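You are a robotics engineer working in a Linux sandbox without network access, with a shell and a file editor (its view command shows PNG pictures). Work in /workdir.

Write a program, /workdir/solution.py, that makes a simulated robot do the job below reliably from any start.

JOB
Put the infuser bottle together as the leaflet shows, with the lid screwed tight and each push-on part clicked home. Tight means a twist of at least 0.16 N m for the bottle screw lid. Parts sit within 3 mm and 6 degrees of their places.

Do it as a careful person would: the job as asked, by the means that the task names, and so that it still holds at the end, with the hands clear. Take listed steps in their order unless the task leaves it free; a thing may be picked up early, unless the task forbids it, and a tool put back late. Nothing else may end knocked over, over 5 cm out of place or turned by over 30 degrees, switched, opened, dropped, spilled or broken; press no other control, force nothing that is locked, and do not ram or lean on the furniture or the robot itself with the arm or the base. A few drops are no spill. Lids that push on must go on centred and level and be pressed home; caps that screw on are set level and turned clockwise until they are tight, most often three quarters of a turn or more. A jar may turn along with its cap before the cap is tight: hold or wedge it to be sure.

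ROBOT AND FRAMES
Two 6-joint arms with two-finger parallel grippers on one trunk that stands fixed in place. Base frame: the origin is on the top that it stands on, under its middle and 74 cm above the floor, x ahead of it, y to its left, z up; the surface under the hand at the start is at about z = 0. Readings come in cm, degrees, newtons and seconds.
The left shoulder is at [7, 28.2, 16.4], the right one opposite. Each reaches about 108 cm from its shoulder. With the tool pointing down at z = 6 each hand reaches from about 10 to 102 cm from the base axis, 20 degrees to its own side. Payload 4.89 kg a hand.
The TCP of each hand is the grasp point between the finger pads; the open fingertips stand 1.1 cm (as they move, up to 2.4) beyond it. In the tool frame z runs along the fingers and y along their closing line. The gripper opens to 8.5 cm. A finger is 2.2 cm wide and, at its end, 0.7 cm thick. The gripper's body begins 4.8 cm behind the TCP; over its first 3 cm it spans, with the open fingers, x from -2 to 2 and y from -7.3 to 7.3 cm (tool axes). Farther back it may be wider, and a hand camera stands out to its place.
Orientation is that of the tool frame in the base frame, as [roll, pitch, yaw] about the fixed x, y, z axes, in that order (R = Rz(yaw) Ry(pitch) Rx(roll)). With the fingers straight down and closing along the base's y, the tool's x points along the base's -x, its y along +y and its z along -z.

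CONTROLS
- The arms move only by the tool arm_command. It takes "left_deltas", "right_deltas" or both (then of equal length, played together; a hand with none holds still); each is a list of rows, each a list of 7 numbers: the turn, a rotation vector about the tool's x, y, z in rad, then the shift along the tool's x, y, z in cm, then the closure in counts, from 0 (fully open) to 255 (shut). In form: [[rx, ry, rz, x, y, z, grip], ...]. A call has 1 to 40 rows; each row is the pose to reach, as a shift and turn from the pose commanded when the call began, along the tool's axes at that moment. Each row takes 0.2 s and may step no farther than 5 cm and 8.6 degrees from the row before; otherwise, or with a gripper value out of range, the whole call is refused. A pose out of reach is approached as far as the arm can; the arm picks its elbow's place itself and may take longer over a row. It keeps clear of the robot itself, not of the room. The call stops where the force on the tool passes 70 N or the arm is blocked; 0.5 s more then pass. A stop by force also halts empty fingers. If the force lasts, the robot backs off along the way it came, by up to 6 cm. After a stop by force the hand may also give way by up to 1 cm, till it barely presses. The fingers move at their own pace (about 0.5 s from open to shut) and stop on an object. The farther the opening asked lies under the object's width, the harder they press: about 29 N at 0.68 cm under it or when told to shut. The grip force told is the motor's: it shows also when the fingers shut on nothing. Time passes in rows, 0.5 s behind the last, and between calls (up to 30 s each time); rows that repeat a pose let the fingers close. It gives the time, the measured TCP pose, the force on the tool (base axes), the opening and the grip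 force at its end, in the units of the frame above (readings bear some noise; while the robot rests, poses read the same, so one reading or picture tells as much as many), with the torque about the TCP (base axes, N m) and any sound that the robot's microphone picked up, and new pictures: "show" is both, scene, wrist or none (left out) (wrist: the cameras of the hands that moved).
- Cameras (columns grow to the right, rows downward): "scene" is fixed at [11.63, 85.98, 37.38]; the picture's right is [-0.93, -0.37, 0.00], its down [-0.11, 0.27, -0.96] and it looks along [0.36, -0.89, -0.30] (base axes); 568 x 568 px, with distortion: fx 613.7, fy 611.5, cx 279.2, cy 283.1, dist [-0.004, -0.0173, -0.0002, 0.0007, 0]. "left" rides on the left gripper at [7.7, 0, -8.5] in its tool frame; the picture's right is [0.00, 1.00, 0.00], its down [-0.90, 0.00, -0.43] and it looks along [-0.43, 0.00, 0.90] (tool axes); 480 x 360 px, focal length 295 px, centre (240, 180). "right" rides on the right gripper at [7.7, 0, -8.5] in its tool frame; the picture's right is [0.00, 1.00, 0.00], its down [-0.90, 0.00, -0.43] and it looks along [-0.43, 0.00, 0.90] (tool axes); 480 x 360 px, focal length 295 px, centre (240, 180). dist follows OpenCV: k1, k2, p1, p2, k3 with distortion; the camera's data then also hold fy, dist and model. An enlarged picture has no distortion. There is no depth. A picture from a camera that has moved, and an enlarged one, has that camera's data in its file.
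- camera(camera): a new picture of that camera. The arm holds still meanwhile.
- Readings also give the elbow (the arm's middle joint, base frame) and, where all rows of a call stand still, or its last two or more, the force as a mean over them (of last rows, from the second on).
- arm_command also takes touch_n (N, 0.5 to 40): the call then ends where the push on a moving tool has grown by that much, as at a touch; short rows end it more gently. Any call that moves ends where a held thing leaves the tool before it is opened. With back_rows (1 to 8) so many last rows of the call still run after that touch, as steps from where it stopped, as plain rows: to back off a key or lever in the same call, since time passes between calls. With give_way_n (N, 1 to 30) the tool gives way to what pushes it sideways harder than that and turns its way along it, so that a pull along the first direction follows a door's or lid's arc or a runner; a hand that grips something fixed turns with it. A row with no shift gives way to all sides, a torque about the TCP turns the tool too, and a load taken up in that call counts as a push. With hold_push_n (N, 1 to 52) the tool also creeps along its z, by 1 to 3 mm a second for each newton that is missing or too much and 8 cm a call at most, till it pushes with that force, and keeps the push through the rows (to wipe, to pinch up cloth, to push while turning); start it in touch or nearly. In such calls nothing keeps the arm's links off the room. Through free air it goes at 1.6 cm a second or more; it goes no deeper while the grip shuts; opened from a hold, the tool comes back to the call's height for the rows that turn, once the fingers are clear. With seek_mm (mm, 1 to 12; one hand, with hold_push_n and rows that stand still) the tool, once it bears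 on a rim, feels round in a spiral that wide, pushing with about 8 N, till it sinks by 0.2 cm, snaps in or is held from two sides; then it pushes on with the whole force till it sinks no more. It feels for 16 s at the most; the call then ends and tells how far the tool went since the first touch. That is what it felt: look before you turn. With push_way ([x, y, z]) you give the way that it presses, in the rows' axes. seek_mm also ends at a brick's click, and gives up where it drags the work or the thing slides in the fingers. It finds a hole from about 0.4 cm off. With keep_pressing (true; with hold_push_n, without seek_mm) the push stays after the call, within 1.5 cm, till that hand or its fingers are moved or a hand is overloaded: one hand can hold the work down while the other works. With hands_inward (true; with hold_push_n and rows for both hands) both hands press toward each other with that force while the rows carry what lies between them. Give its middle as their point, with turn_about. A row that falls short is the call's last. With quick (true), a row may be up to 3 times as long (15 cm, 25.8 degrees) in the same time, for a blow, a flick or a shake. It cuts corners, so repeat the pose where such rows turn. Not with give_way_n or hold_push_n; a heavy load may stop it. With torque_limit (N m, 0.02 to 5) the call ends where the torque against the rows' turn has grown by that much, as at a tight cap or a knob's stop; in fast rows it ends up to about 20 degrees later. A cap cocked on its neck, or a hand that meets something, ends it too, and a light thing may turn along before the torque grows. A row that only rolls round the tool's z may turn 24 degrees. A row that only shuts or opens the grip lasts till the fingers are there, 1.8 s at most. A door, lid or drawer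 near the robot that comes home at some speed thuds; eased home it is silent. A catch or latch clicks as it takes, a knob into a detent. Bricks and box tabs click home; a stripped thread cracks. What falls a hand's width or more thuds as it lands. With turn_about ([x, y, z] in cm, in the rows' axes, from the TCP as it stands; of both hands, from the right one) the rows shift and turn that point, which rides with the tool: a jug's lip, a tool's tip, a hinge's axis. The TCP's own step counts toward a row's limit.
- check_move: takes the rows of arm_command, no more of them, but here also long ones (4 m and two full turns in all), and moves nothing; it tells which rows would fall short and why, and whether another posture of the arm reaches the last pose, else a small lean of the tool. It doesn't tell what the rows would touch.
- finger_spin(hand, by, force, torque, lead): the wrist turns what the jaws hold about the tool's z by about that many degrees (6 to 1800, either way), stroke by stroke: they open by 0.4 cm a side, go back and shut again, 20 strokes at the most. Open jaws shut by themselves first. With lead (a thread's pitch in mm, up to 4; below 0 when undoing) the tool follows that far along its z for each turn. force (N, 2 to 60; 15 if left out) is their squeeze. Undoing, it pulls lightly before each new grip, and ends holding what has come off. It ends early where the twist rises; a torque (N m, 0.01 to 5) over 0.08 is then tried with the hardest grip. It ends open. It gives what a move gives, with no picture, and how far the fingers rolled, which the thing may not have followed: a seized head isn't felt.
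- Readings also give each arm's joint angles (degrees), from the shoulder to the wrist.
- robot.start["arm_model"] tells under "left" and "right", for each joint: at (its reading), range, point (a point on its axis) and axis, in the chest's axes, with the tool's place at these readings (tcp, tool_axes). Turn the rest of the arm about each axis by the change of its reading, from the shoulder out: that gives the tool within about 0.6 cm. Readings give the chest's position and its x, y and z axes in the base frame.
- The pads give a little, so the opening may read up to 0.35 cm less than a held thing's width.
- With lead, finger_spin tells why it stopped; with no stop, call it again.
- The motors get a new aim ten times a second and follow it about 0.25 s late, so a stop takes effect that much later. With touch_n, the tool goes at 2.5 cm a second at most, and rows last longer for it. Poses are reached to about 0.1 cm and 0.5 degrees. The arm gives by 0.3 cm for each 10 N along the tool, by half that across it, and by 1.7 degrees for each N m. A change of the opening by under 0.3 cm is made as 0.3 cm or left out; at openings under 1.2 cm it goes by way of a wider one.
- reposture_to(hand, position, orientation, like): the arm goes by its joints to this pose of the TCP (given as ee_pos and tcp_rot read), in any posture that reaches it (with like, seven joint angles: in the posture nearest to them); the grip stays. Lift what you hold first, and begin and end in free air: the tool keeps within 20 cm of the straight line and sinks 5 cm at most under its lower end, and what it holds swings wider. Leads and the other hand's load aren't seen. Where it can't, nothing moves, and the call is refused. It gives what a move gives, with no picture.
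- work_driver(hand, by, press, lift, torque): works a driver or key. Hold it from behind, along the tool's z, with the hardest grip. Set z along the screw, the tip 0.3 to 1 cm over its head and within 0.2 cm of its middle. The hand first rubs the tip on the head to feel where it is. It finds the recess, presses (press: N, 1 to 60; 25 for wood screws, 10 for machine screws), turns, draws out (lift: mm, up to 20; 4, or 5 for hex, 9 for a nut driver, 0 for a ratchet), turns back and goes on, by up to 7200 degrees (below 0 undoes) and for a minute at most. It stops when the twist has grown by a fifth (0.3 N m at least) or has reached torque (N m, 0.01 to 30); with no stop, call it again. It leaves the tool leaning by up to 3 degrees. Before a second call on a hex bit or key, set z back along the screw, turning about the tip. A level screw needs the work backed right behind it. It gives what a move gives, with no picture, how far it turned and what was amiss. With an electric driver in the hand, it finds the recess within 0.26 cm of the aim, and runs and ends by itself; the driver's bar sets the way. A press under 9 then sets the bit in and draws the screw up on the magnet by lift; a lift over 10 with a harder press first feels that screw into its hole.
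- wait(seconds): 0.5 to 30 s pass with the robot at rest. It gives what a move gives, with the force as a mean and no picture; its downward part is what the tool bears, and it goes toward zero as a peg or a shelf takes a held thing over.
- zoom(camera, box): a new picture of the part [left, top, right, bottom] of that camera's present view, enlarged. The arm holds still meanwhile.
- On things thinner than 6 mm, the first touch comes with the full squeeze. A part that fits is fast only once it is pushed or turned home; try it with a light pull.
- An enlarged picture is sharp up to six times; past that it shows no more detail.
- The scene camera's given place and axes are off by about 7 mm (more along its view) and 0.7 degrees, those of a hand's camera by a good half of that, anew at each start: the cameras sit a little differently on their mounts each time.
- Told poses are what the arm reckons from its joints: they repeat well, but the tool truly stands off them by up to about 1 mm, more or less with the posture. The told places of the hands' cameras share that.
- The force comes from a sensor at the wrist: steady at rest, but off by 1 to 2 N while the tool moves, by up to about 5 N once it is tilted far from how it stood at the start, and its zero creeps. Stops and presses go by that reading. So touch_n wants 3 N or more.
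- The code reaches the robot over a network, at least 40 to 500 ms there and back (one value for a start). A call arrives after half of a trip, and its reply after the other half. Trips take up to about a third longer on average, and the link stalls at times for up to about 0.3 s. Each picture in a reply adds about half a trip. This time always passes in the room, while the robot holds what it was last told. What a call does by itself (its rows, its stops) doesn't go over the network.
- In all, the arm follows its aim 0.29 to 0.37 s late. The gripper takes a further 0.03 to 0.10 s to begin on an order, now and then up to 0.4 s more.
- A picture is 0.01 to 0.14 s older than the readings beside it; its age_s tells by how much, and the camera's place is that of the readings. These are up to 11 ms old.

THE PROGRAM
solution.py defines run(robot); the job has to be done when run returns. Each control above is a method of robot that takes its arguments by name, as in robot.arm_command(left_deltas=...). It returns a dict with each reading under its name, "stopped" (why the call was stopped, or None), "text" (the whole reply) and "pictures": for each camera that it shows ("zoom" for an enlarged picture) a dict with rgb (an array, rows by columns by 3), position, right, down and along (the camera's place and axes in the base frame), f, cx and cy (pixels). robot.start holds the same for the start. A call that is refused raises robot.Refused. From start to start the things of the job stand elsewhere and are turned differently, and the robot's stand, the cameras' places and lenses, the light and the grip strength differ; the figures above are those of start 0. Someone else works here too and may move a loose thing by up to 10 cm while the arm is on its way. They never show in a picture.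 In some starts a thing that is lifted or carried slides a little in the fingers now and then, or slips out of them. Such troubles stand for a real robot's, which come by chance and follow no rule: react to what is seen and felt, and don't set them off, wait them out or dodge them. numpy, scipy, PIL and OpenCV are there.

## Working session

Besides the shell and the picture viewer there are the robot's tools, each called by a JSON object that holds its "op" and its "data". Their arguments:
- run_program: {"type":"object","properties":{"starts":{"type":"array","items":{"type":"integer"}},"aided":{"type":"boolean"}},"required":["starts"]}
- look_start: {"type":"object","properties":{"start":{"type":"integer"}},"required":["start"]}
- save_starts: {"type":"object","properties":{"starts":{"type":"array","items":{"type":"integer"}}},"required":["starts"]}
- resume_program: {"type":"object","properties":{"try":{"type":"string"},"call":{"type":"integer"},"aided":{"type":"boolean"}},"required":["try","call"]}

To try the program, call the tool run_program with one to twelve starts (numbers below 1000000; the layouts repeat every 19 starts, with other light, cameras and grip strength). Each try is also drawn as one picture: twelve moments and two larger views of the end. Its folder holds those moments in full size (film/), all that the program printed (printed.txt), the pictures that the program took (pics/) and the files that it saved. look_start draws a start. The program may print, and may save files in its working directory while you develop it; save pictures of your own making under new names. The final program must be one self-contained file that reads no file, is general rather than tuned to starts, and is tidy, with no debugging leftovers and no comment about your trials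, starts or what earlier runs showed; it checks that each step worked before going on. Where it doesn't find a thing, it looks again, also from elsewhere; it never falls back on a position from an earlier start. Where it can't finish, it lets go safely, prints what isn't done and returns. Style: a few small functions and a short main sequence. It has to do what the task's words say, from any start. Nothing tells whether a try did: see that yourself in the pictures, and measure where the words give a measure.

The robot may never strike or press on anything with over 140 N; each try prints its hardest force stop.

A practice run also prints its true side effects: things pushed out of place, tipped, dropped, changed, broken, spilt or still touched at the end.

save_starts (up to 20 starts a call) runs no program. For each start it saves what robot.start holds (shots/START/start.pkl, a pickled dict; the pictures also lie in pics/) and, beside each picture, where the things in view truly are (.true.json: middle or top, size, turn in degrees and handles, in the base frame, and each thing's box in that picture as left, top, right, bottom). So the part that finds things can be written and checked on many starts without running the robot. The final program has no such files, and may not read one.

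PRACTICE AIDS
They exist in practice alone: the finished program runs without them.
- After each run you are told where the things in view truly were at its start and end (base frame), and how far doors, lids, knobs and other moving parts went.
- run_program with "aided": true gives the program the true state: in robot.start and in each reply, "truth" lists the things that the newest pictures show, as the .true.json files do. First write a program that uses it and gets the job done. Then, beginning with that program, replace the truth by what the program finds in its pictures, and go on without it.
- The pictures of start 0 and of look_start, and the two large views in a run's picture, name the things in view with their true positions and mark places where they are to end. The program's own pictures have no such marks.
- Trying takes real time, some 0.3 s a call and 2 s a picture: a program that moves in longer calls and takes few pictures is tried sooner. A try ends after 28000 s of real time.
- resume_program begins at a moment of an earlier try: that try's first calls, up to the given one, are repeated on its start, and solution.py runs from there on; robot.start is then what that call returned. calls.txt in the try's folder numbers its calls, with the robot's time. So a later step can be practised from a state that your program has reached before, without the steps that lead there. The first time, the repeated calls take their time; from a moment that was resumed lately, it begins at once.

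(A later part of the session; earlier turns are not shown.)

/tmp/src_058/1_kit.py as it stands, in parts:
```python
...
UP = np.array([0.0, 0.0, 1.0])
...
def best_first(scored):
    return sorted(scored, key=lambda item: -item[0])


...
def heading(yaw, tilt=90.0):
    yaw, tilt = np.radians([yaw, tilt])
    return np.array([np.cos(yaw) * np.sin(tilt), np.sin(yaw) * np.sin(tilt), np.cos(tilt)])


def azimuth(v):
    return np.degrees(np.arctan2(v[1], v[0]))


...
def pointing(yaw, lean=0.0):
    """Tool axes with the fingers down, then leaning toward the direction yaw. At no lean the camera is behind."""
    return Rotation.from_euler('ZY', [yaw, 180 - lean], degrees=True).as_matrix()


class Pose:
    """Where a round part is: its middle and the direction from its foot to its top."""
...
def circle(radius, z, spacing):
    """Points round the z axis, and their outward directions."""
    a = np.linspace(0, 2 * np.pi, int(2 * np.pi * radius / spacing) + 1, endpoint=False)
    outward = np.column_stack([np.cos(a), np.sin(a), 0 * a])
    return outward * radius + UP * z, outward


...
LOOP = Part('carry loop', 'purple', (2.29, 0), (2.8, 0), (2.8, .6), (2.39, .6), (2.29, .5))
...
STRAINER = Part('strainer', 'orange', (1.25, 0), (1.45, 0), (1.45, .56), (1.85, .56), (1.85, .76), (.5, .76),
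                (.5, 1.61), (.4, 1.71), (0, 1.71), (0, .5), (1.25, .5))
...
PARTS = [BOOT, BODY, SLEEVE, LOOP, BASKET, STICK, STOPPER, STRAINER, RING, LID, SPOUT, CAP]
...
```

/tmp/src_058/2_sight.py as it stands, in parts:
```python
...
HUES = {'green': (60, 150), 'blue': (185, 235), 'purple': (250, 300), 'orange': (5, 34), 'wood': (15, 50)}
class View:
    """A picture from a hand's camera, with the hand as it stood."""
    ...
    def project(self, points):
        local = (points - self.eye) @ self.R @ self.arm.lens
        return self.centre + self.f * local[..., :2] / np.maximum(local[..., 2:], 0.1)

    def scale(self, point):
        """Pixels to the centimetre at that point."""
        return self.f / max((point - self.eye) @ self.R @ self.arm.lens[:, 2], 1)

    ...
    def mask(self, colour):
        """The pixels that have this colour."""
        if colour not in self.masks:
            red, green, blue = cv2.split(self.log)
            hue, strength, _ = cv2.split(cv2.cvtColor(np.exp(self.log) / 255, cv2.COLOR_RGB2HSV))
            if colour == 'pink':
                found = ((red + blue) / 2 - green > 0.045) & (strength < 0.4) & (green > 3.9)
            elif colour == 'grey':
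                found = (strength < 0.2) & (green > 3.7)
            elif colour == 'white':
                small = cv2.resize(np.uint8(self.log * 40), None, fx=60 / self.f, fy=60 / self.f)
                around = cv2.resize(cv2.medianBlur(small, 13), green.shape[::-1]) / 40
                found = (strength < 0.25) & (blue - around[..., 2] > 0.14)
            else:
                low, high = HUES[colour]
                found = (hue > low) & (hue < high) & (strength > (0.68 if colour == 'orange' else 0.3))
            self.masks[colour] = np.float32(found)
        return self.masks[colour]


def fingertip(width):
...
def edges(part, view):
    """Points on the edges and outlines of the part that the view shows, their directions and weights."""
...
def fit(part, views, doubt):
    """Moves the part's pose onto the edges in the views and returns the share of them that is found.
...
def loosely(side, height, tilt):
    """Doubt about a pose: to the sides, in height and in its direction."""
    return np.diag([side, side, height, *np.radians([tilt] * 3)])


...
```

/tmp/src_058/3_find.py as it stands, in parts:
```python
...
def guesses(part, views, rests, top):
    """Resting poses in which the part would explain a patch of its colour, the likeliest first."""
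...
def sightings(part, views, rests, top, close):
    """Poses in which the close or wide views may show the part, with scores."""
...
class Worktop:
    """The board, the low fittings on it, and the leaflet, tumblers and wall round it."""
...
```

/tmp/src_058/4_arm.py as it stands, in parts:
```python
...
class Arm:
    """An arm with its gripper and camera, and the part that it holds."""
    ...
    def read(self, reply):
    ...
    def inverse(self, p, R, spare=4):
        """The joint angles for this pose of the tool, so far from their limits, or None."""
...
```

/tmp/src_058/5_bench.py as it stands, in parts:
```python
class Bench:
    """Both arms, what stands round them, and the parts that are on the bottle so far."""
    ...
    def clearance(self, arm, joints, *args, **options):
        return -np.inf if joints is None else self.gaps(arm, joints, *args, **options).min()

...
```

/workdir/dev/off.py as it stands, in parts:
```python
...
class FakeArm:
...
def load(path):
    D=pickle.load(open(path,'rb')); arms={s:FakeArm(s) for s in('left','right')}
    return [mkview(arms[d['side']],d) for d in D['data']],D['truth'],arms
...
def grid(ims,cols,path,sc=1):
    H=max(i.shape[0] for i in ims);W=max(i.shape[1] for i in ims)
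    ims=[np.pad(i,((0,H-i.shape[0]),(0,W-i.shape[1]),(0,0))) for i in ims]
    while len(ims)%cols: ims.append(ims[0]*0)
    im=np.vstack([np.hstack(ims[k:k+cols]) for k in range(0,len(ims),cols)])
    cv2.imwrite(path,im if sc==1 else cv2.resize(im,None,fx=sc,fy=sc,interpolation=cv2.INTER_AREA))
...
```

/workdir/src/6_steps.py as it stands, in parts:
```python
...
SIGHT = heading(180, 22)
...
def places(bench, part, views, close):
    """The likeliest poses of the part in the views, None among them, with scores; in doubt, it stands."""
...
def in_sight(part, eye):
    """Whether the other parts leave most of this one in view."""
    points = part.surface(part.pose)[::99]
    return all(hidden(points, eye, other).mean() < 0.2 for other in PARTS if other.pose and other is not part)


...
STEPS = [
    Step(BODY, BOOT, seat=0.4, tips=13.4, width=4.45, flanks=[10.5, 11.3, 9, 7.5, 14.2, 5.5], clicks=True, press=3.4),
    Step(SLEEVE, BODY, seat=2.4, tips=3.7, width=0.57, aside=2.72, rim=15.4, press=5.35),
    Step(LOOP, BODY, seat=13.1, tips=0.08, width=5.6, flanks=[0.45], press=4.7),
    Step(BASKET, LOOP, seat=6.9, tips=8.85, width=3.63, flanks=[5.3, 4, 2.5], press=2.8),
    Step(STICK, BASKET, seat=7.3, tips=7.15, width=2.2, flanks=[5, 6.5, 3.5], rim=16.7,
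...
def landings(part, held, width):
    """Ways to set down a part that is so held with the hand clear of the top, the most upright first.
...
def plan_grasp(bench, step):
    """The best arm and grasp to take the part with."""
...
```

View /tmp/m1.png

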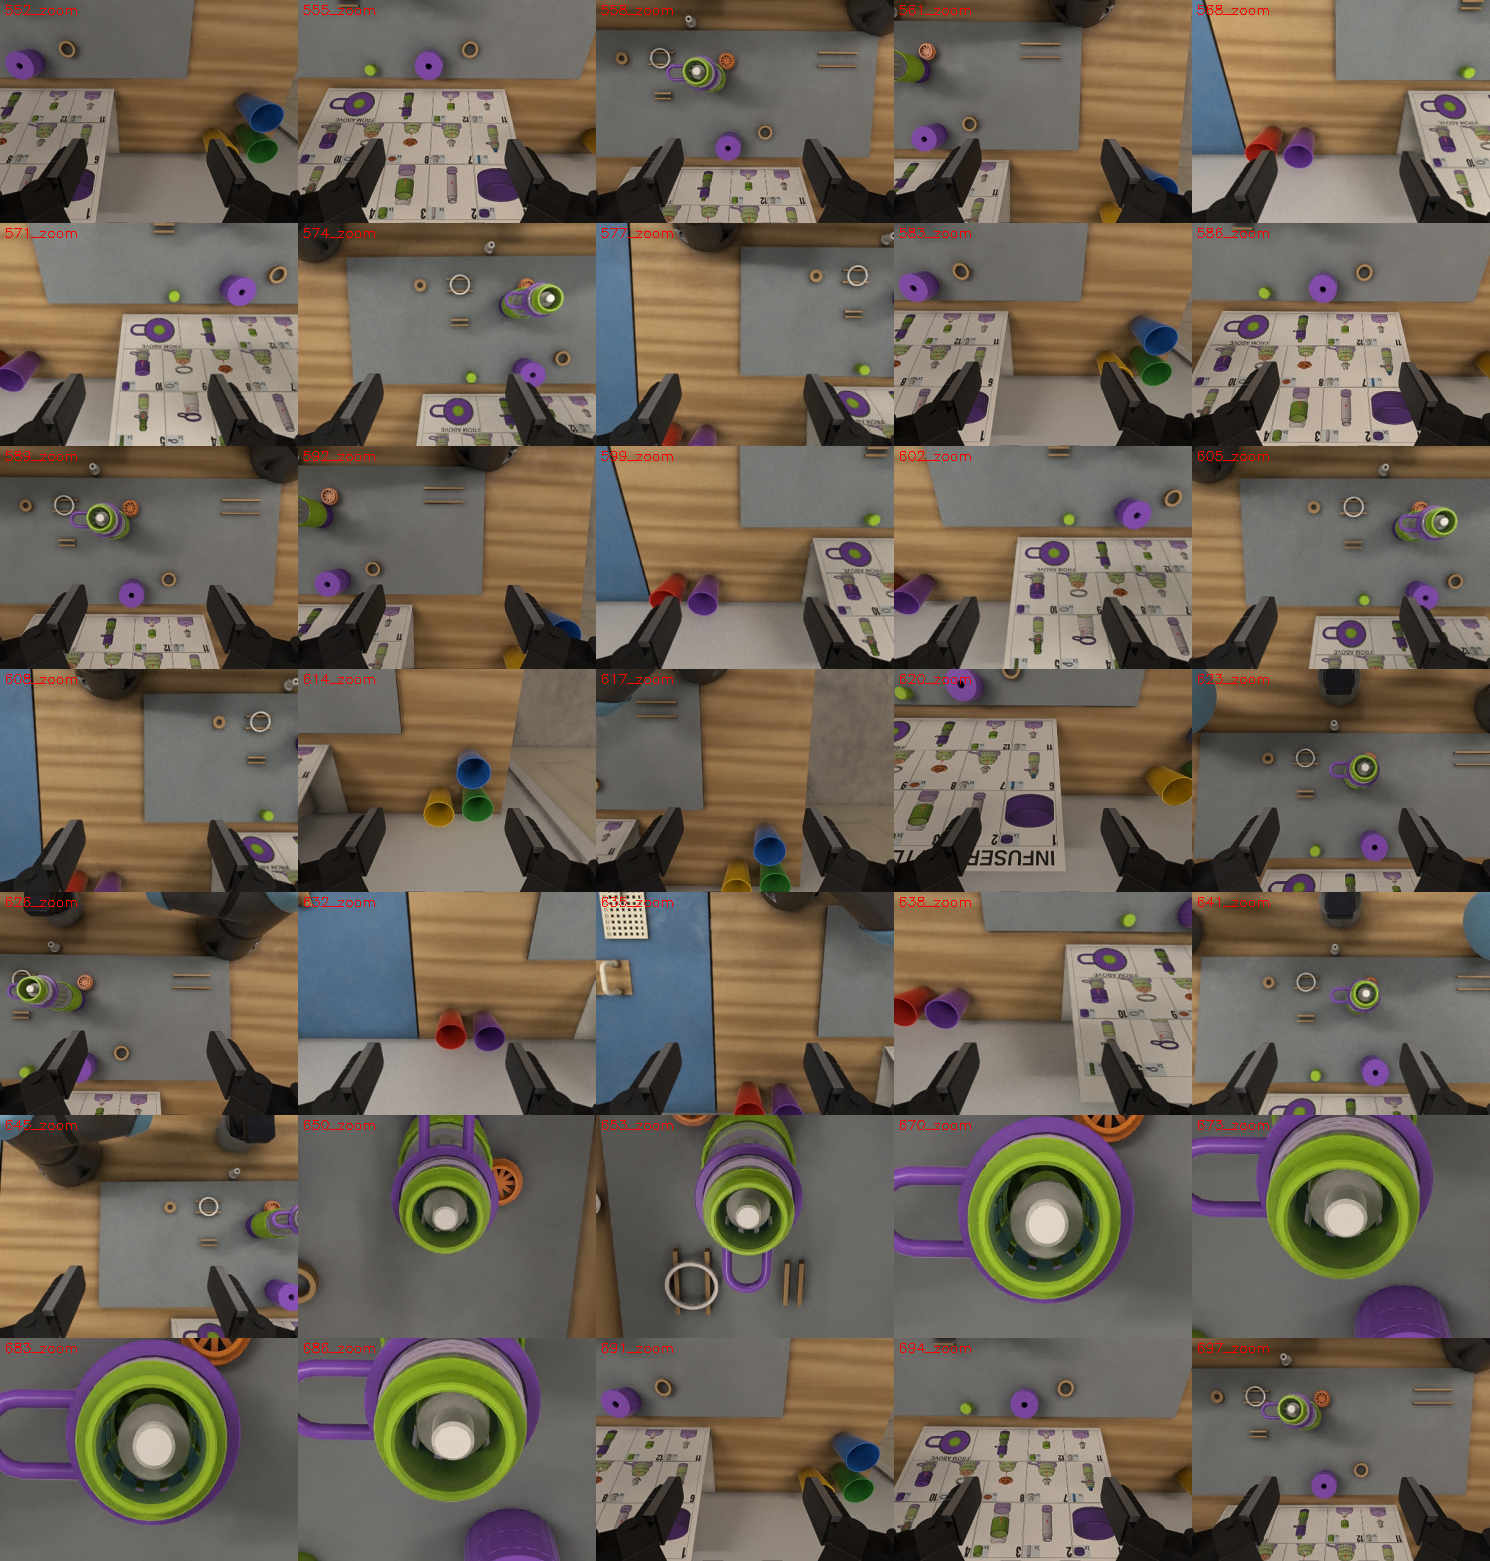

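```bash
cd /workdir && cat > /tmp/d135.py <<'EOF'
import sys
exec(open('/workdir/dev/off.py').read())
from PIL import Image
P='/workdir/runs/058_start135/pics/'
def pv(n,run=P):
    d=json.load(open(f'{run}{n:03d}_zoom.json'))
    a=FakeArm('left')
    C=np.column_stack([d['right'],d['down'],d['along']])
    u,_,vt=np.linalg.svd(C); C=u@vt
    a.R=C@a.lens.T; a.p=np.array(d['position'])-a.R@a.eye; a.width=8.5
    rgb=np.array(Image.open(f'{run}{n:03d}_zoom.png').convert('RGB'))
    v=View(a,dict(d,rgb=rgb)); v.rgb=rgb; v.n=n
    return v
class B: pass
bench=B()
first_views=[pv(n) for n in (7,10,13,17,24,27,31,34)]
bench.top=Worktop(first_views)
print(bench.top.centre)
bench.bottle=PARTS[:7]
z=dict(zip(PARTS,[2.08,8.8,5.8,14.3,12.65,12.05,16.35]))
for p in bench.bottle: p.pose=Pose([23.7,3.9,z[p]])
if __name__=='__main__':
  print(STRAINER.rests)
  for ns in ((552,555,558,561,568,571,574,577),(583,586,589,592,599,602,605,608),(614,617,620,623,626,632,635,638,641,645)):
    views=[pv(n) for n in ns]
    STRAINER.pose=None
    for rest in STRAINER.rests:
        print('rest',rest)
        for g in guesses(STRAINER,views,[rest],bench.top)[:5]: print('   guess',g.middle,g.tilt)
        for s,q in sightings(STRAINER,views,[rest],bench.top,False): print('   sight',round(s,3),q.middle,q.tilt)
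    print([(round(s,3),q and q.middle) for s,q in places(bench,STRAINER,views,False)])
  ims=[]
  for n in (558,561,589,626,650):
    v=pv(n); c=v.project(np.array([19.6,7.0,1.8])).astype(int); h=int(v.scale(np.array([19.6,7.0,1.8]))*4)
    sl=np.s_[max(c[1]-h,0):c[1]+h,max(c[0]-h,0):c[0]+h]
    ims+= [cv2.resize(v.rgb[sl][...,::-1],(300,300),interpolation=cv2.INTER_CUBIC)]
  for n in (558,561,589,626,650):
    v=pv(n); c=v.project(np.array([19.6,7.0,1.8])).astype(int); h=int(v.scale(np.array([19.6,7.0,1.8]))*4)
    sl=np.s_[max(c[1]-h,0):c[1]+h,max(c[0]-h,0):c[0]+h]
    ims+= [cv2.resize(np.uint8(np.dstack([v.mask('orange')[sl]*255]*3)),(300,300),interpolation=cv2.INTER_NEAREST)]
  grid(ims,5,'/tmp/m2.png')
EOF
time python /tmp/d135.py
```

```text
[27.75  3.75]
[(np.float64(0.0), np.float64(0.855)), (np.float64(146.76828893202065), np.float64(0.9343847687150383)), (np.float64(180.0), np.float64(0.855))]
rest (np.float64(0.0), np.float64(0.855))
rest (np.float64(146.76828893202065), np.float64(0.9343847687150383))
rest (np.float64(180.0), np.float64(0.855))
[(0.06, None)]
rest (np.float64(0.0), np.float64(0.855))
rest (np.float64(146.76828893202065), np.float64(0.9343847687150383))
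rest (np.float64(180.0), np.float64(0.855))
[(0.06, None)]
rest (np.float64(0.0), np.float64(0.855))
rest (np.float64(146.76828893202065), np.float64(0.9343847687150383))
rest (np.float64(180.0), np.float64(0.855))
[(0.06, None)]
real	0m3.622s
user	0m3.911s
sys	0m0.380s
```

View /tmp/m2.png

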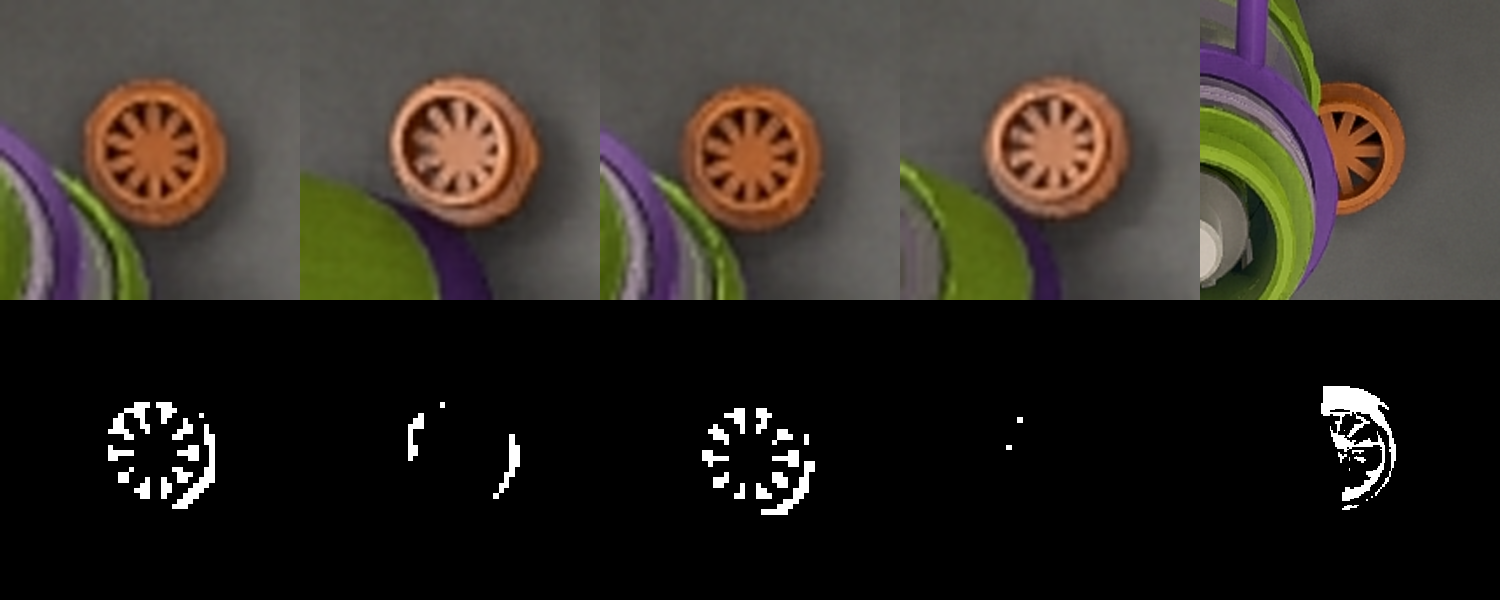

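```bash
cd /workdir && cat > /tmp/h135.py <<'EOF'
exec(open('/tmp/d135.py').read().split("if __name__")[0])
def hsv(v): return cv2.split(cv2.cvtColor(np.exp(v.log)/255,cv2.COLOR_RGB2HSV))
for n in (558,561,589,626,650):
    v=pv(n); h,s,b=hsv(v); c=v.project(np.array([19.6,7.0,1.8])); r=v.scale(np.array([19.6,7.0,1.8]))*1.5
    yy,xx=np.mgrid[:h.shape[0],:h.shape[1]]; m=(np.hypot(xx-c[0],yy-c[1])<r)&(h<50)&(s>.25)
    w=(h>5)&(h<50)&(s>.3)&~(np.hypot(xx-c[0],yy-c[1])<r*1.6)
    print(n,'strainer hue',np.percentile(h[m],[5,50,95]),'sat',np.percentile(s[m],[5,50,95]),'| wood',w.sum(),w.any() and (np.percentile(h[w],[0.5,5,50,95]),np.percentile(s[w],[5,50,95,99.5])))
import os
for run in sorted(glob.glob('/workdir/runs/05[5-8]_start*')):
    ns=sorted(int(os.path.basename(f)[:-9]) for f in glob.glob(run+'/pics/*_zoom.png'))[:8]
    if len(ns)<8: continue
    vs=[pv(n,run+'/pics/') for n in ns]
    top=Worktop(vs); STRAINER.pose=None
    for p in PARTS: p.pose=None
    q=best_first(sightings(STRAINER,vs,[(0,.855),(0,1.65)],top,False))
    if not q: print(run,'none'); continue
    q=q[0][1]; H=[];S=[];WH=[];WS=[]
    for v in vs:
        h,s,b=hsv(v); c=v.project(q.middle); r=v.scale(q.middle)*1.5
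        yy,xx=np.mgrid[:h.shape[0],:h.shape[1]]; d=np.hypot(xx-c[0],yy-c[1]); m=(d<r)&(h<50)&(s>.25)
        w=(h>5)&(h<50)&(s>.4)&(d>r*1.8)
        H+=[h[m]];S+=[s[m]];WH+=[h[w]];WS+=[s[w]]
    H,S,WH,WS=map(np.concatenate,(H,S,WH,WS))
    print(run[-12:],'str hue',np.percentile(H,[5,50,95]).round(),'sat',np.percentile(S,[5,50,95]),'| wood hue',np.percentile(WH,[1,5,50,95]).round(),'sat',np.percentile(WS,[5,50,95,99]))
EOF
time python /tmp/h135.py
```

```text
[27.75  3.75]
558 strainer hue [18.05 21.38 23.56] sat [0.57 0.65 0.75] | wood 38854 (array([27.  , 29.73, 31.26, 32.76]), array([0.36, 0.45, 0.49, 0.5 ]))
561 strainer hue [16.52 18.85 20.86] sat [0.36 0.43 0.7 ] | wood 73003 (array([28.19, 29.74, 31.36, 33.06]), array([0.38, 0.44, 0.5 , 0.82]))
589 strainer hue [17.63 21.43 23.35] sat [0.56 0.65 0.75] | wood 39758 (array([27.01, 29.75, 31.24, 32.73]), array([0.37, 0.45, 0.49, 0.5 ]))
626 strainer hue [17.1  19.18 20.6 ] sat [0.39 0.47 0.62] | wood 61750 (array([27.44, 29.52, 31.25, 32.88]), array([0.36, 0.44, 0.48, 0.51]))
650 strainer hue [15.14 22.2  25.  ] sat [0.48 0.67 0.81] | wood 9583 (array([28.17, 29.25, 30.58, 32.07]), array([0.37, 0.42, 0.46, 0.52]))
/workdir/runs/055_start110 none
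056_start120 str hue [22. 24. 26.] sat [0.64 0.74 0.84] | wood hue [29. 30. 31. 34.] sat [0.41 0.45 0.49 0.52]
056_start121 str hue [23. 25. 28.] sat [0.55 0.68 0.82] | wood hue [29. 31. 33. 37.] sat [0.4  0.44 0.5  0.83]
056_start122 str hue [21. 25. 26.] sat [0.66 0.74 0.84] | wood hue [28. 30. 32. 34.] sat [0.41 0.44 0.5  0.79]
056_start123 str hue [22. 24. 27.] sat [0.55 0.7  0.83] | wood hue [24. 30. 32. 36.] sat [0.41 0.44 0.5  0.72]
056_start124 str hue [17. 24. 26.] sat [0.65 0.73 0.83] | wood hue [29. 30. 31. 34.] sat [0.41 0.44 0.49 0.8 ]
056_start125 str hue [21. 25. 27.] sat [0.63 0.75 0.85] | wood hue [28. 30. 32. 34.] sat [0.41 0.44 0.5  0.64]
056_start126 str hue [19. 24. 27.] sat [0.41 0.68 0.79] | wood hue [22. 30. 32. 36.] sat [0.4  0.44 0.5  0.85]
056_start127 str hue [20. 25. 26.] sat [0.58 0.74 0.84] | wood hue [29. 30. 31. 35.] sat [0.41 0.44 0.49 0.8 ]
056_start128 str hue [21. 26. 27.] sat [0.64 0.76 0.85] | wood hue [29. 30. 32. 35.] sat [0.41 0.44 0.49 0.73]
056_start129 str hue [18. 24. 26.] sat [0.66 0.74 0.82] | wood hue [29. 30. 31. 35.] sat [0.41 0.44 0.49 0.59]
056_start130 str hue [19. 25. 26.] sat [0.69 0.76 0.85] | wood hue [29. 30. 31. 35.] sat [0.41 0.45 0.5  0.58]
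056_start131 str hue [20. 25. 26.] sat [0.7  0.75 0.84] | wood hue [29. 30. 31. 34.] sat [0.41 0.44 0.49 0.63]
057_start127 str hue [20. 25. 26.] sat [0.39 0.8  0.81] | wood hue [19. 23. 31. 34.] sat [0.42 0.46 0.8  0.83]
058_start132 str hue [22. 24. 26.] sat [0.6  0.71 0.82] | wood hue [28. 30. 32. 35.] sat [0.4  0.44 0.5  0.85]
058_start133 str hue [24. 26. 27.] sat [0.69 0.77 0.85] | wood hue [29. 30. 31. 33.] sat [0.41 0.44 0.49 0.52]
058_start134 str hue [18. 24. 27.] sat [0.58 0.69 0.81] | wood hue [28. 30. 32. 36.] sat [0.4  0.44 0.5  0.81]
058_start135 str hue [21. 25. 27.] sat [0.57 0.7  0.82] | wood hue [24. 30. 32. 36.] sat [0.41 0.44 0.49 0.71]
058_start136 str hue [23. 25. 28.] sat [0.41 0.7  0.82] | wood hue [27. 30. 33. 37.] sat [0.4  0.44 0.5  0.85]
058_start137 str hue [22. 25. 27.] sat [0.63 0.75 0.85] | wood hue [28. 30. 32. 34.] sat [0.41 0.45 0.5  0.53]
058_start138 str hue [22. 25. 26.] sat [0.66 0.74 0.84] | wood hue [29. 30. 32. 35.] sat [0.41 0.44 0.5  0.8 ]
058_start139 str hue [17. 24. 26.] sat [0.59 0.72 0.82] | wood hue [28. 30. 32. 34.] sat [0.41 0.44 0.49 0.6 ]
058_start140 str hue [19. 24. 27.] sat [0.51 0.68 0.8 ] | wood hue [29. 30. 32. 36.] sat [0.4  0.44 0.49 0.81]
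058_start141 str hue [24. 26. 28.] sat [0.66 0.74 0.83] | wood hue [30. 30. 32. 35.] sat [0.41 0.44 0.49 0.81]
058_start142 str hue [15. 24. 27.] sat [0.55 0.68 0.79] | wood hue [24. 30. 32. 35.] sat [0.41 0.44 0.49 0.71]
058_start143 str hue [21. 25. 26.] sat [0.43 0.74 0.84] | wood hue [29. 30. 32. 34.] sat [0.41 0.44 0.5  0.81]
real	0m45.993s
user	1m9.426s
sys	0m2.887s
```

```bash
cd /workdir && cat > /tmp/c135.py <<'EOF'
exec(open('/workdir/dev/off.py').read())
from PIL import Image
import os
res=[]
for run in sorted(glob.glob('/workdir/runs/05[0-8]_start*')):
    ns=sorted(int(os.path.basename(f)[:-9]) for f in glob.glob(run+'/pics/*_zoom.png'))[:8]
    if len(ns)<8: continue
    out=[]
    for n in (ns[0],ns[4]):
        rgb=np.array(Image.open(f'{run}/pics/{n:03d}_zoom.png').convert('RGB'))
        h,s,b=cv2.split(cv2.cvtColor((cv2.GaussianBlur(np.float32(rgb),(0,0),.7)+8)/255,cv2.COLOR_RGB2HSV))
        w=(h>5)&(h<50)&(s>.3)
        if w.sum()>10000: res.append((np.median(h[w]),np.percentile(h[w],5),np.median(s[w]),np.percentile(s[w],95)))
res=np.array(res); print(len(res)); print(res.min(0),res.max(0)); print(res[np.argsort(res[:,0])][:12])
EOF
python /tmp/c135.py
```

```text
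78
[26.05 20.49  0.39  0.43] [37.89 36.56  0.75  0.8 ]
[[26.05 20.49  0.75  0.8 ]
 [26.09 20.5   0.75  0.8 ]
 [29.34 22.24  0.54  0.59]
 [29.66 28.02  0.51  0.57]
 [30.16 28.25  0.52  0.58]
 [30.97 28.76  0.49  0.54]
 [31.07 25.13  0.44  0.49]
 [31.13 30.02  0.44  0.48]
 [31.23 29.64  0.5   0.65]
 [31.32 28.12  0.52  0.56]
 [31.5  26.41  0.49  0.55]
 [31.61 30.29  0.49  0.53]]
```

```bash
cd /workdir && python - <<'EOF'
p='src/2_sight.py'; s=open(p).read()
old="""            else:
                low, high = HUES[colour]
                found = (hue > low) & (hue < high) & (strength > (0.68 if colour == 'orange' else 0.3))
"""
new="""            else:
                low, high = HUES[colour]
                # Orange is stronger than wood, or, where it shines, redder.
                least = np.interp(hue, [21, 27], [0.3, 0.68]) if colour == 'orange' else 0.3
                found = (hue > low) & (hue < high) & (strength > least)
"""
assert old in s; open(p,'w').write(s.replace(old,new))
EOF
time python /tmp/d135.py
```

```text
[27.75  3.75]
[(np.float64(0.0), np.float64(0.855)), (np.float64(146.76828893202065), np.float64(0.9343847687150383)), (np.float64(180.0), np.float64(0.855))]
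rest (np.float64(0.0), np.float64(0.855))
   guess [19.48  7.17  1.76] 0.0
   sight 0.379 [19.47  6.96  1.63] 1.2723551119656684
rest (np.float64(146.76828893202065), np.float64(0.9343847687150383))
   guess [19.5   7.41  1.83] 146.76828893202065
   guess [19.47  7.01  1.83] 146.76828893202065
   guess [19.5   7.31  1.83] 146.76828893202065
   guess [19.6   6.54  1.83] 146.76828893202065
   sight 0.226 [20.02  7.01  1.54] 144.72334332912914
   sight 0.274 [19.73  7.21  1.65] 140.53321881827904
   sight 0.264 [19.87  7.2   1.5 ] 142.75760242207338
   sight 0.253 [19.82  6.99  1.36] 148.72367861547025
rest (np.float64(180.0), np.float64(0.855))
   guess [19.57  7.35  1.76] 180.0
   sight 0.309 [19.54  6.94  1.25] 179.6438691934836
[(0.06, None), (np.float64(0.379), array([19.47,  6.96,  1.63]))]
rest (np.float64(0.0), np.float64(0.855))
   guess [19.53  7.14  1.76] 0.0
   sight 0.398 [19.5   6.93  1.59] 1.1569466596498446
rest (np.float64(146.76828893202065), np.float64(0.9343847687150383))
   guess [19.55  7.28  1.83] 146.76828893202065
   guess [19.5   7.01  1.83] 146.76828893202065
   guess [19.64  7.37  1.83] 146.76828893202065
   guess [19.61  6.54  1.83] 146.76828893202065
   sight 0.241 [20.07  6.96  1.57] 144.70554567138473
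   sight 0.252 [19.63  6.91  1.29] 144.853105065867
   sight 0.309 [19.87  6.9   1.6 ] 146.72235421448292
   sight 0.203 [19.99  6.85  1.27] 145.9367921527771
rest (np.float64(180.0), np.float64(0.855))
   guess [19.62  7.32  1.76] 180.0
   sight 0.326 [19.54  6.96  1.25] 179.61167195085093
[(0.06, None), (np.float64(0.398), array([19.5 ,  6.93,  1.59]))]
rest (np.float64(0.0), np.float64(0.855))
   guess [19.41  7.02  1.76] 0.0
   sight 0.201 [19.86  6.83  1.65] 1.984715376454161
rest (np.float64(146.76828893202065), np.float64(0.9343847687150383))
   guess [19.43  7.14  1.83] 146.76828893202065
   guess [19.52  7.14  1.83] 146.76828893202065
   guess [19.65  6.33  1.83] 146.76828893202065
   guess [19.37  6.35  1.83] 146.76828893202065
   sight 0.137 [19.92  6.92  1.41] 144.01989918982034
   sight 0.131 [20.06  6.92  1.54] 144.1566961788848
   sight 0.131 [19.97  6.77  1.44] 146.0146418571268
   sight 0.156 [19.66  6.72  1.25] 143.7936541018416
rest (np.float64(180.0), np.float64(0.855))
   guess [19.41  7.2   1.76] 180.0
   sight 0.119 [19.92  6.87  1.11] 178.80031195408623
[(0.06, None), (np.float64(0.201), array([19.86,  6.83,  1.65])), (np.float64(0.121), array([20.07,  6.18,  2.55]))]
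real	0m16.292s
user	0m25.128s
sys	0m0.373s
```

View /tmp/m2.png

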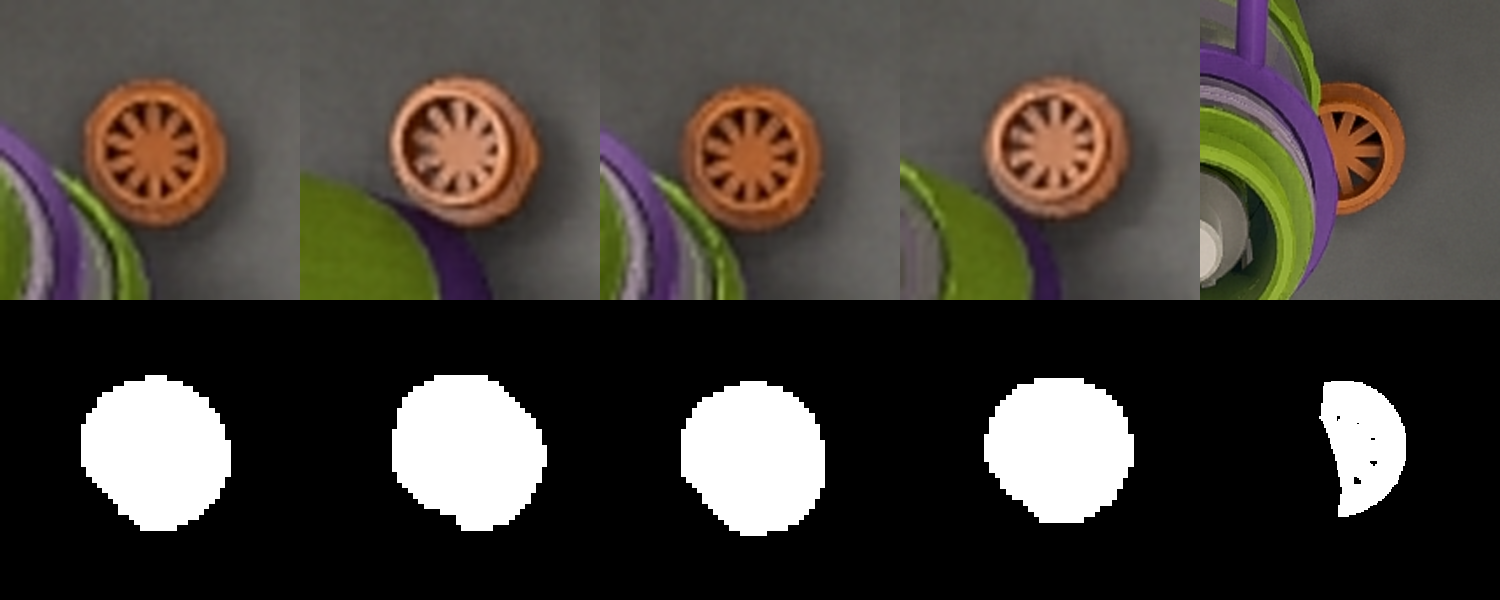

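```bash
cd /workdir && cat > /tmp/e135.py <<'EOF'
exec(open('/tmp/d135.py').read().split("if __name__")[0])
views=[pv(n) for n in (558,561,589,592,626,650,670)]
ims=[]
def crop(v):
    c=v.project(np.array([19.6,7.0,1.8])); h=v.scale(np.array([19.6,7.0,1.8]))*3; k=150/h
    M=np.array([[k,0,150-k*c[0]],[0,k,150-k*c[1]]]); im=cv2.warpAffine(v.rgb[...,::-1].copy(),M,(300,300),flags=cv2.INTER_CUBIC)
    if STRAINER.pose:
      for u in v.project(edges(STRAINER,v)[0]): cv2.circle(im,tuple(np.int32(M@[*u,1])),1,(255,0,0),-1)
    return im
res=[]
for tilt,yaw in [(0,0),(180,0)]+[(165,y) for y in range(0,360,90)]+[(147,y) for y in range(0,360,60)]:
    STRAINER.pose=Pose([19.55,7.0,1.8],heading(yaw,tilt))
    s=fit(STRAINER,views,loosely(.3,.2,7)); res.append((s,STRAINER.pose)); print(tilt,yaw,round(s,3),STRAINER.pose.middle,round(STRAINER.pose.tilt),round(azimuth(STRAINER.pose.axis)))
STRAINER.pose=None; ims+=[crop(v) for v in views[:2]+views[4:]]
for s,q in best_first(res)[:2]:
    STRAINER.pose=q; ims+=[crop(v) for v in views[:2]+views[4:]]
grid(ims,5,'/tmp/m2.png')
# grasp planning
r=Rb(); r.start=pickle.load(open('/workdir/shots/2/start.pkl','rb')); b=Bench(r); b.top=bench.top; b.bottle=bench.bottle; LOOP.yaw=-90
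for a in b.arms:
    a.p,a.R=np.array([44,42.*a.sign,30]),pointing(0); a.joints=a.inverse(a.p,a.R)
def follow(self,poses,**o):
    self.p,self.R=poses[-1]; self.joints=self.inverse(self.p,self.R,-1); return None
Arm.follow=follow
for q in (best_first(res)[0][1],Pose([19.55,7,1.755],-UP),Pose([19.55,7,1.755])):
    STRAINER.pose=q; t=time.time()
    try:
        arm,g=plan_grasp(b,STEPS[6]); print(q.tilt,arm.side,g.style,g.usual,g.width,g.held.tilt,[l[0] for l in landings(STRAINER,g.held,g.width)][:3],time.time()-t)
    except Trouble as e: print(q.tilt,e)
    for yaw in (90,270,45,225,135,315,0,180):
        for d in (17+1.5*STRAINER.size,36):
            R=pointing(azimuth(q.axis)+yaw); p=q.middle-R@(SIGHT*d+b.arms[0].eye)
            print('  ',yaw,round(d),in_sight(STRAINER,q.middle-R@SIGHT*d),round(b.clearance(b.arms[0],b.arms[0].inverse(p,R),8.5),1),end=';')
    print()
EOF
time python /tmp/e135.py
```

```text
[27.75  3.75]
0 0 0.547 [19.51  6.95  1.68] 2 -179
180 0 0.449 [19.96  6.89  1.47] 176 86
165 0 0.421 [20.04  6.98  1.63] 170 35
165 90 0.42 [19.65  7.26  1.85] 168 89
165 180 0.476 [19.66  7.07  1.68] 163 151
165 270 0.387 [19.99  7.1   1.69] 161 -67
147 0 0.426 [19.86  7.33  1.9 ] 151 -6
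147 60 0.433 [19.64  7.37  1.89] 152 54
147 120 0.426 [19.85  6.99  1.73] 140 122
147 180 0.451 [19.65  7.09  1.7 ] 147 177
147 240 0.422 [20.03  7.03  1.8 ] 143 -117
147 300 0.408 [19.95  6.86  1.68] 148 -60
2.4958674912573895 left (330, 25, 0.66) False 3.68 157.11689942524305 [np.float64(0.0), np.float64(0.0), np.float64(19.374442757203788)] 4.850610971450806
   90 20 True -0.7;   90 36 True 2.9;   270 20 True -0.7;   270 36 True 2.9;   45 20 True -2.9;   45 36 True 2.9;   225 20 True -3.0;   225 36 True 2.9;   135 20 True 0.6;   135 36 True 2.9;   315 20 False -inf;   315 36 False -inf;   0 20 False 0.5;   0 36 False 2.9;   180 20 True 0.5;   180 36 True 2.9;
180.0 left (330, 25, 0.66) False 3.68 25.000000000000004 [np.float64(146.76828893202065), np.float64(180.0), np.float64(180.0)] 7.93464994430542
   90 20 True -0.8;   90 36 True 2.9;   270 20 True -0.7;   270 36 True 2.9;   45 20 True -2.9;   45 36 True 2.9;   225 20 True -3.0;   225 36 True 2.9;   135 20 True 0.6;   135 36 True 2.9;   315 20 False -inf;   315 36 False -inf;   0 20 False 0.6;   0 36 False 2.9;   180 20 True 0.6;   180 36 True 2.9;
0.0 left (330, 25, 0.66) False 3.68 155.0 [np.float64(0.0), np.float64(0.0), np.float64(19.374442757203788)] 4.954682111740112
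   90 20 True -0.7;   90 36 True 2.9;   270 20 True -0.8;   270 36 True 2.9;   45 20 True -3.0;   45 36 True 2.9;   225 20 True -2.9;   225 36 True 2.9;   135 20 False -inf;   135 36 False -inf;   315 20 True 0.6;   315 36 True 2.9;   0 20 True 0.6;   0 36 True 2.9;   180 20 False 0.6;   180 36 False 2.9;
real	0m28.075s
user	0m29.528s
sys	0m0.314s
```

View /tmp/m2.png

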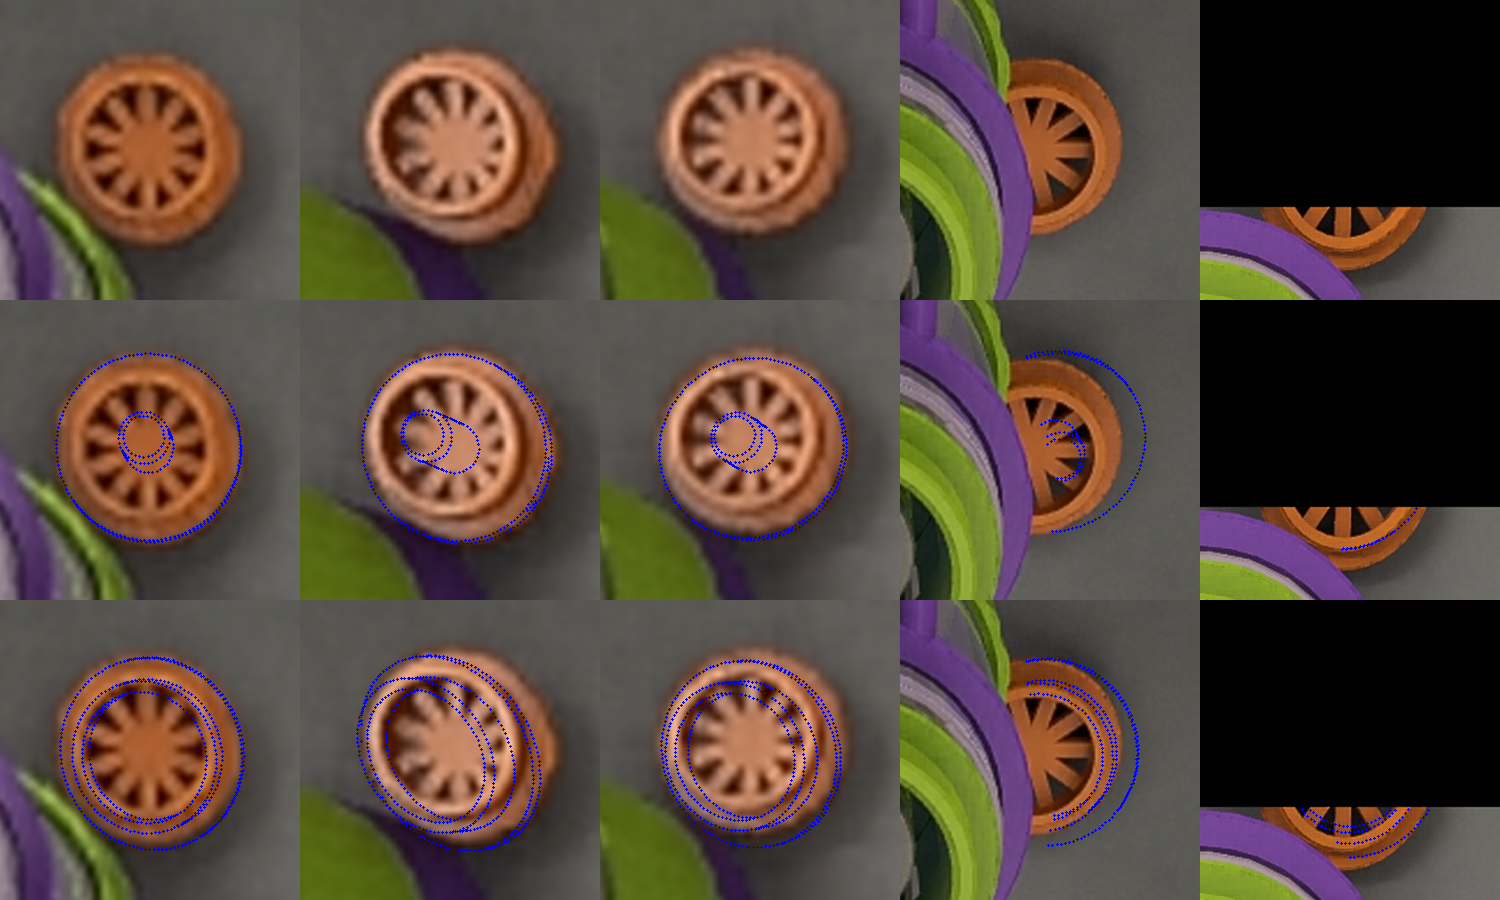

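```bash
cd /workdir && cat dev/build.py; ls dev; cat dev/hooks.py 2>/dev/null | head -120; sed -n 540,553p runs/058_start135/calls.txt
```

```text
"""python dev/build.py [final | RUNDIR CALL] [extra.py]"""
import sys,glob,pickle,os
src=''.join(open(f).read() for f in sorted(glob.glob('/workdir/src/*.py')))
args=[a for a in sys.argv[1:] if not a.endswith('.py')]; extra=[a for a in sys.argv[1:] if a.endswith('.py')]
if args!=['final']:
    res=''
    if args:
        st=pickle.load(open(f'{args[0]}/state_{args[1]}.pkl','rb')); st['calls']=int(args[1]); res=pickle.dumps(st).hex()
    src+=f'\nRESUME={res!r}\n'+open('/workdir/dev/trace.txt').read()+open('/workdir/dev/hooks.py').read()+''.join(open(e).read() for e in extra)
compile(src,'solution.py','exec')
open('/workdir/solution.py','w').write(src); print(len(src.splitlines()),'lines')
build.py
collect.py
drop.py
ev_wide.py
grid.py
hooks.py
kin.py
lib0.py
lint.py
mont.py
off.py
profile.py
profile2.py
show.py
sub.py
trace.txt
verdict.py
x_centre.py
x_handle.py
x_rel.py
x_stick.py


# ================================================================ practice hooks (not in the final program)
import pickle as _pk, time as _tm, traceback as _tb
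np.set_printoptions(precision=2, suppress=True, linewidth=200)
_N = {'bottle boot':BOOT,'bottle body':BODY,'grip sleeve':SLEEVE,'carry loop':LOOP,'infuser basket':BASKET,'ice stick':STICK,'ice stick stopper':STOPPER,'strainer':STRAINER,'seal ring':RING,'bottle screw lid':LID,'drinking spout':SPOUT,'spout cap':CAP}
_T, _S, _REC = {}, dict(calls=0, clock=0, depth=0, bench=None, view=0), []
class _Robot:
    def __init__(s, r): s.r, s.start, s.Refused = r, r.start, r.Refused
    def __getattr__(s, name):
        def call(**kw):
            rep = getattr(s.r, name)(**kw)
            _S['calls'] += 1; _S['clock'] = rep.get('clock', _S['clock'])
            if _S['calls'] > 1500 or _S['clock'] > 3000 or _tm.process_time() > 1200: raise RuntimeError('watchdog')
            if name == 'zoom':
                for t in rep.get('truth') or []:
                    if t['name'] in _N: _T[_N[t['name']].name] = t
            if name == 'check_move':
                for k in rep:
                    if 'fall short' in k and rep[k]: _say('check:', rep[k][:40], '...', rep[k][rep[k].find('(') :][:110])
            if name == 'arm_command':
                side = 'left' if 'left_deltas' in kw else 'right'
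                opts = {k: v for k, v in kw.items() if 'deltas' not in k}
                rows = kw[side + '_deltas']; still = len(rows) == 3 and np.abs(np.array(rows)[:, :6]).max() < 1e-6
                if still: opts['grip'] = round(8.5 * (1 - rows[0][6] / 255), 2); opts['gf'] = rep[side + '_grip_force']
                opts.pop('push_way', 0)
                if rep['stopped'] or rep.get('heard') or opts:
                    w = rep[side + '_width']
                    _say(' ', side[0], opts, 'p', np.array(rep[side + '_ee_pos']), 'tip %.2f' % (rep[side + '_ee_pos'][2] - fingertip(w)), 'w', w, 'F', rep[side + '_wrist_force'], 'Mz', rep[side + '_moment'][2], *(['M', rep[side + '_moment'][:2]] if _S.get('M') else []), 'j6', rep[side + '_joint angles'][6], (rep['stopped'] or '')[:60], rep.get('heard') or '')
            return rep
        return call
_LOG = open('log.txt', 'w')
def _say(*a): print('[%d %.0fs]' % (_S['calls'], _S['clock']) + ' ' * _S['depth'], *a, file=_LOG, flush=True)
def _err(part):
    t = _T.get(part.name)
    if not part.pose: return 'none' + (f" true {t['centre']} tilt {t['tilt']}" if t else '')
    s = f'{part.pose.middle} tilt {part.pose.tilt:.1f}'
    if t:
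        c = np.array(t['centre'], float)
        if part is LOOP: c = c - 1.5 * heading(t['yaw']) - [0, 0, .1]
        s += f" err {part.pose.middle - c} true tilt {t['tilt']}"
        if part is LOOP: s += f" yaw {part.yaw} true {t['yaw']}"
        elif part.pose.tilt > 20: s += f" az {azimuth(part.pose.axis):.0f} true yaw {t['yaw']}"
    return s
def _trace(name, quiet=False):
    f = globals()[name]
    def g(*a, **k):
        parts = [x.part if isinstance(x, Step) else x for x in (*a, *[y[0] for y in a if isinstance(y, list) and len(y) == 1]) if isinstance(x, (Step, Part))] or [x.load for x in a if isinstance(x, Arm) and x.load]
        if not quiet: _say('>', name, *[p.name for p in parts], *[x.side for x in a if isinstance(x, Arm)])
        _S['depth'] += 1
        try: r = f(*a, **k)
        except Trouble as e:
            _S['depth'] -= 1; _say('!', name, e); raise
        _S['depth'] -= 1
        if name == 'identify' and len(a[1]) > 1:
            for p in a[1]:
                if p.name in _T and not (p.pose and p.pose.tilt < 5 and _T[p.name]['tilt'] < 5 and np.linalg.norm(p.pose.middle - _T[p.name]['centre']) < .4 + 1.6 * (p is LOOP)): _say('= seen', p.name, _err(p), 'true', _T[p.name]['centre'])
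        elif quiet: _say('=', name, *[p.name + ' ' + _err(p) for p in parts[:1]], '->', (r[0].side, r[1].style, 'w %.2f' % r[1].width) if isinstance(r, tuple) else '' if isinstance(r, View) else r)
        return r
    globals()[name] = g
_fit0, _view0 = fit, Arm.view
def _view(arm, *a):
    v = _view0(arm, *a); v.n = _S['view']; _S['view'] += 1; v.truth = dict(_T); return v
Arm.view = _view
_init0 = View.__init__
def _init(s, arm, picture):
    _init0(s, arm, picture); s.pic = picture
View.__init__ = _init
def fit(part, views, doubt):
    import sys
    who = sys._getframe(1).f_code.co_name
    if who == 'refit': who = sys._getframe(2).f_code.co_name
    before = {p.name: (p.pose.middle, p.pose.axis) for p in PARTS if p.pose}
    r = _fit0(part, views, doubt)
    if who == 'sightings' and any(f.name == 'look_again' for f in _tb.extract_stack()) and r > 0.25:
        _say('cand', part.name, 'score %.2f' % r, 'lik %.2f' % np.mean([likeness(part, part.pose, v, .3)[0] for v in views]), _err(part))
    if who not in ('sightings', 'fit_mount'):
        _say('fit', who, part.name, [v.n for v in views], 'score %.2f' % r, 'moved', part.pose.middle - before[part.name][0], _err(part))
    if who != 'fit_mount':
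        for v in views:
            if not hasattr(v, 'kept'):
                v.kept = 1
                _REC.append(dict(n=v.n, who=who, part=part.name, poses=before, side=v.arm.side, p=v.p, R=v.R, w=float(v.width), eye=v.arm.eye, lens=v.arm.lens, truth=v.truth,
                                 pic=dict(f=v.pic['f'], cx=v.pic['cx'], cy=v.pic['cy'], png=cv2.imencode('.png', v.pic['rgb'])[1])))
    return r
_hd0 = handle_direction
def handle_direction(views):
    r = _hd0(views); _say('handle', r, 'true', _T.get('carry loop', {}).get('yaw')); return r
for _n in TRACE.split(): _trace(_n)
for _n in QUIET.split(): _trace(_n, True)
_mount0, _stock0, _run0 = mount, take_stock, run
def _dump(bench):
    st = dict(poses={p.name: p.pose and (p.pose.middle, p.pose.axis) for p in PARTS}, bottle=[p.name for p in bench.bottle], yaw=LOOP.yaw, top=bench.top.__dict__,
              arms=[(a.eye, a.lens, a.opening) for a in bench.arms], start={k: bench.arms[0].robot.start[k] for k in ('arm_model',)}, f=bench.arms[0].f)
    _pk.dump(st, open('state_%d.pkl' % _S['calls'], 'wb'))
def mount(bench, step):
    _dump(bench)
    r = _mount0(bench, step)
    if r and step.part is STICK and 'ice stick' not in _T: _say('STICK off %.2f' % np.hypot(*(STICK.pose.middle - BASKET.pose.middle)[:2]))
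    if r and step.part is STICK and 'ice stick' in _T:
        _say('STICK off %.2f' % np.hypot(*(STICK.pose.middle - BASKET.pose.middle)[:2]), 'true', np.subtract(_T['ice stick']['centre'], _T['basket']['centre'])[:2])
    return r
def take_stock(bench):
    if not RESUME:
        _stock0(bench)
        for a in bench.arms: _say('mount', a.side, a.eye)
        return
    st = _S['state']; byname = {p.name: p for p in PARTS}
    for n, q in st['poses'].items(): byname[n].pose = q and Pose(*q)
    LOOP.yaw = st.get('yaw', -90)
    bench.bottle = [byname[n] for n in st['bottle']]
    bench.top = Worktop.__new__(Worktop); bench.top.__dict__.update(st['top'])
    for a, (a.eye, a.lens, a.opening) in ((a, x) for a, x in zip(bench.arms, st['arms'])): pass
    STEPS[:] = [s for s in STEPS if s.part not in bench.bottle]
def run(robot):
    r = _Robot(robot)
    if RESUME:
        st = _S['state'] = _pk.loads(bytes.fromhex(RESUME)); _S['calls'] = st['calls']
        z = np.zeros(3)
        r.start = {**robot.start, **st['start'], 'pictures': {s: dict(f=st['f'], position=z, right=z, down=z, along=z) for s in ('left', 'right')}}
540 788.6 s zoom
541 788.9 s check_move
542 790.7 s arm_command
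543 790.8 s zoom
544 791.1 s check_move
545 793.5 s arm_command
546 793.6 s zoom
547 793.8 s check_move
548 795.8 s arm_command
549 797.2 s arm_command
550 797.4 s check_move
551 799.0 s arm_command
552 799.1 s zoom
553 799.3 s check_move
```

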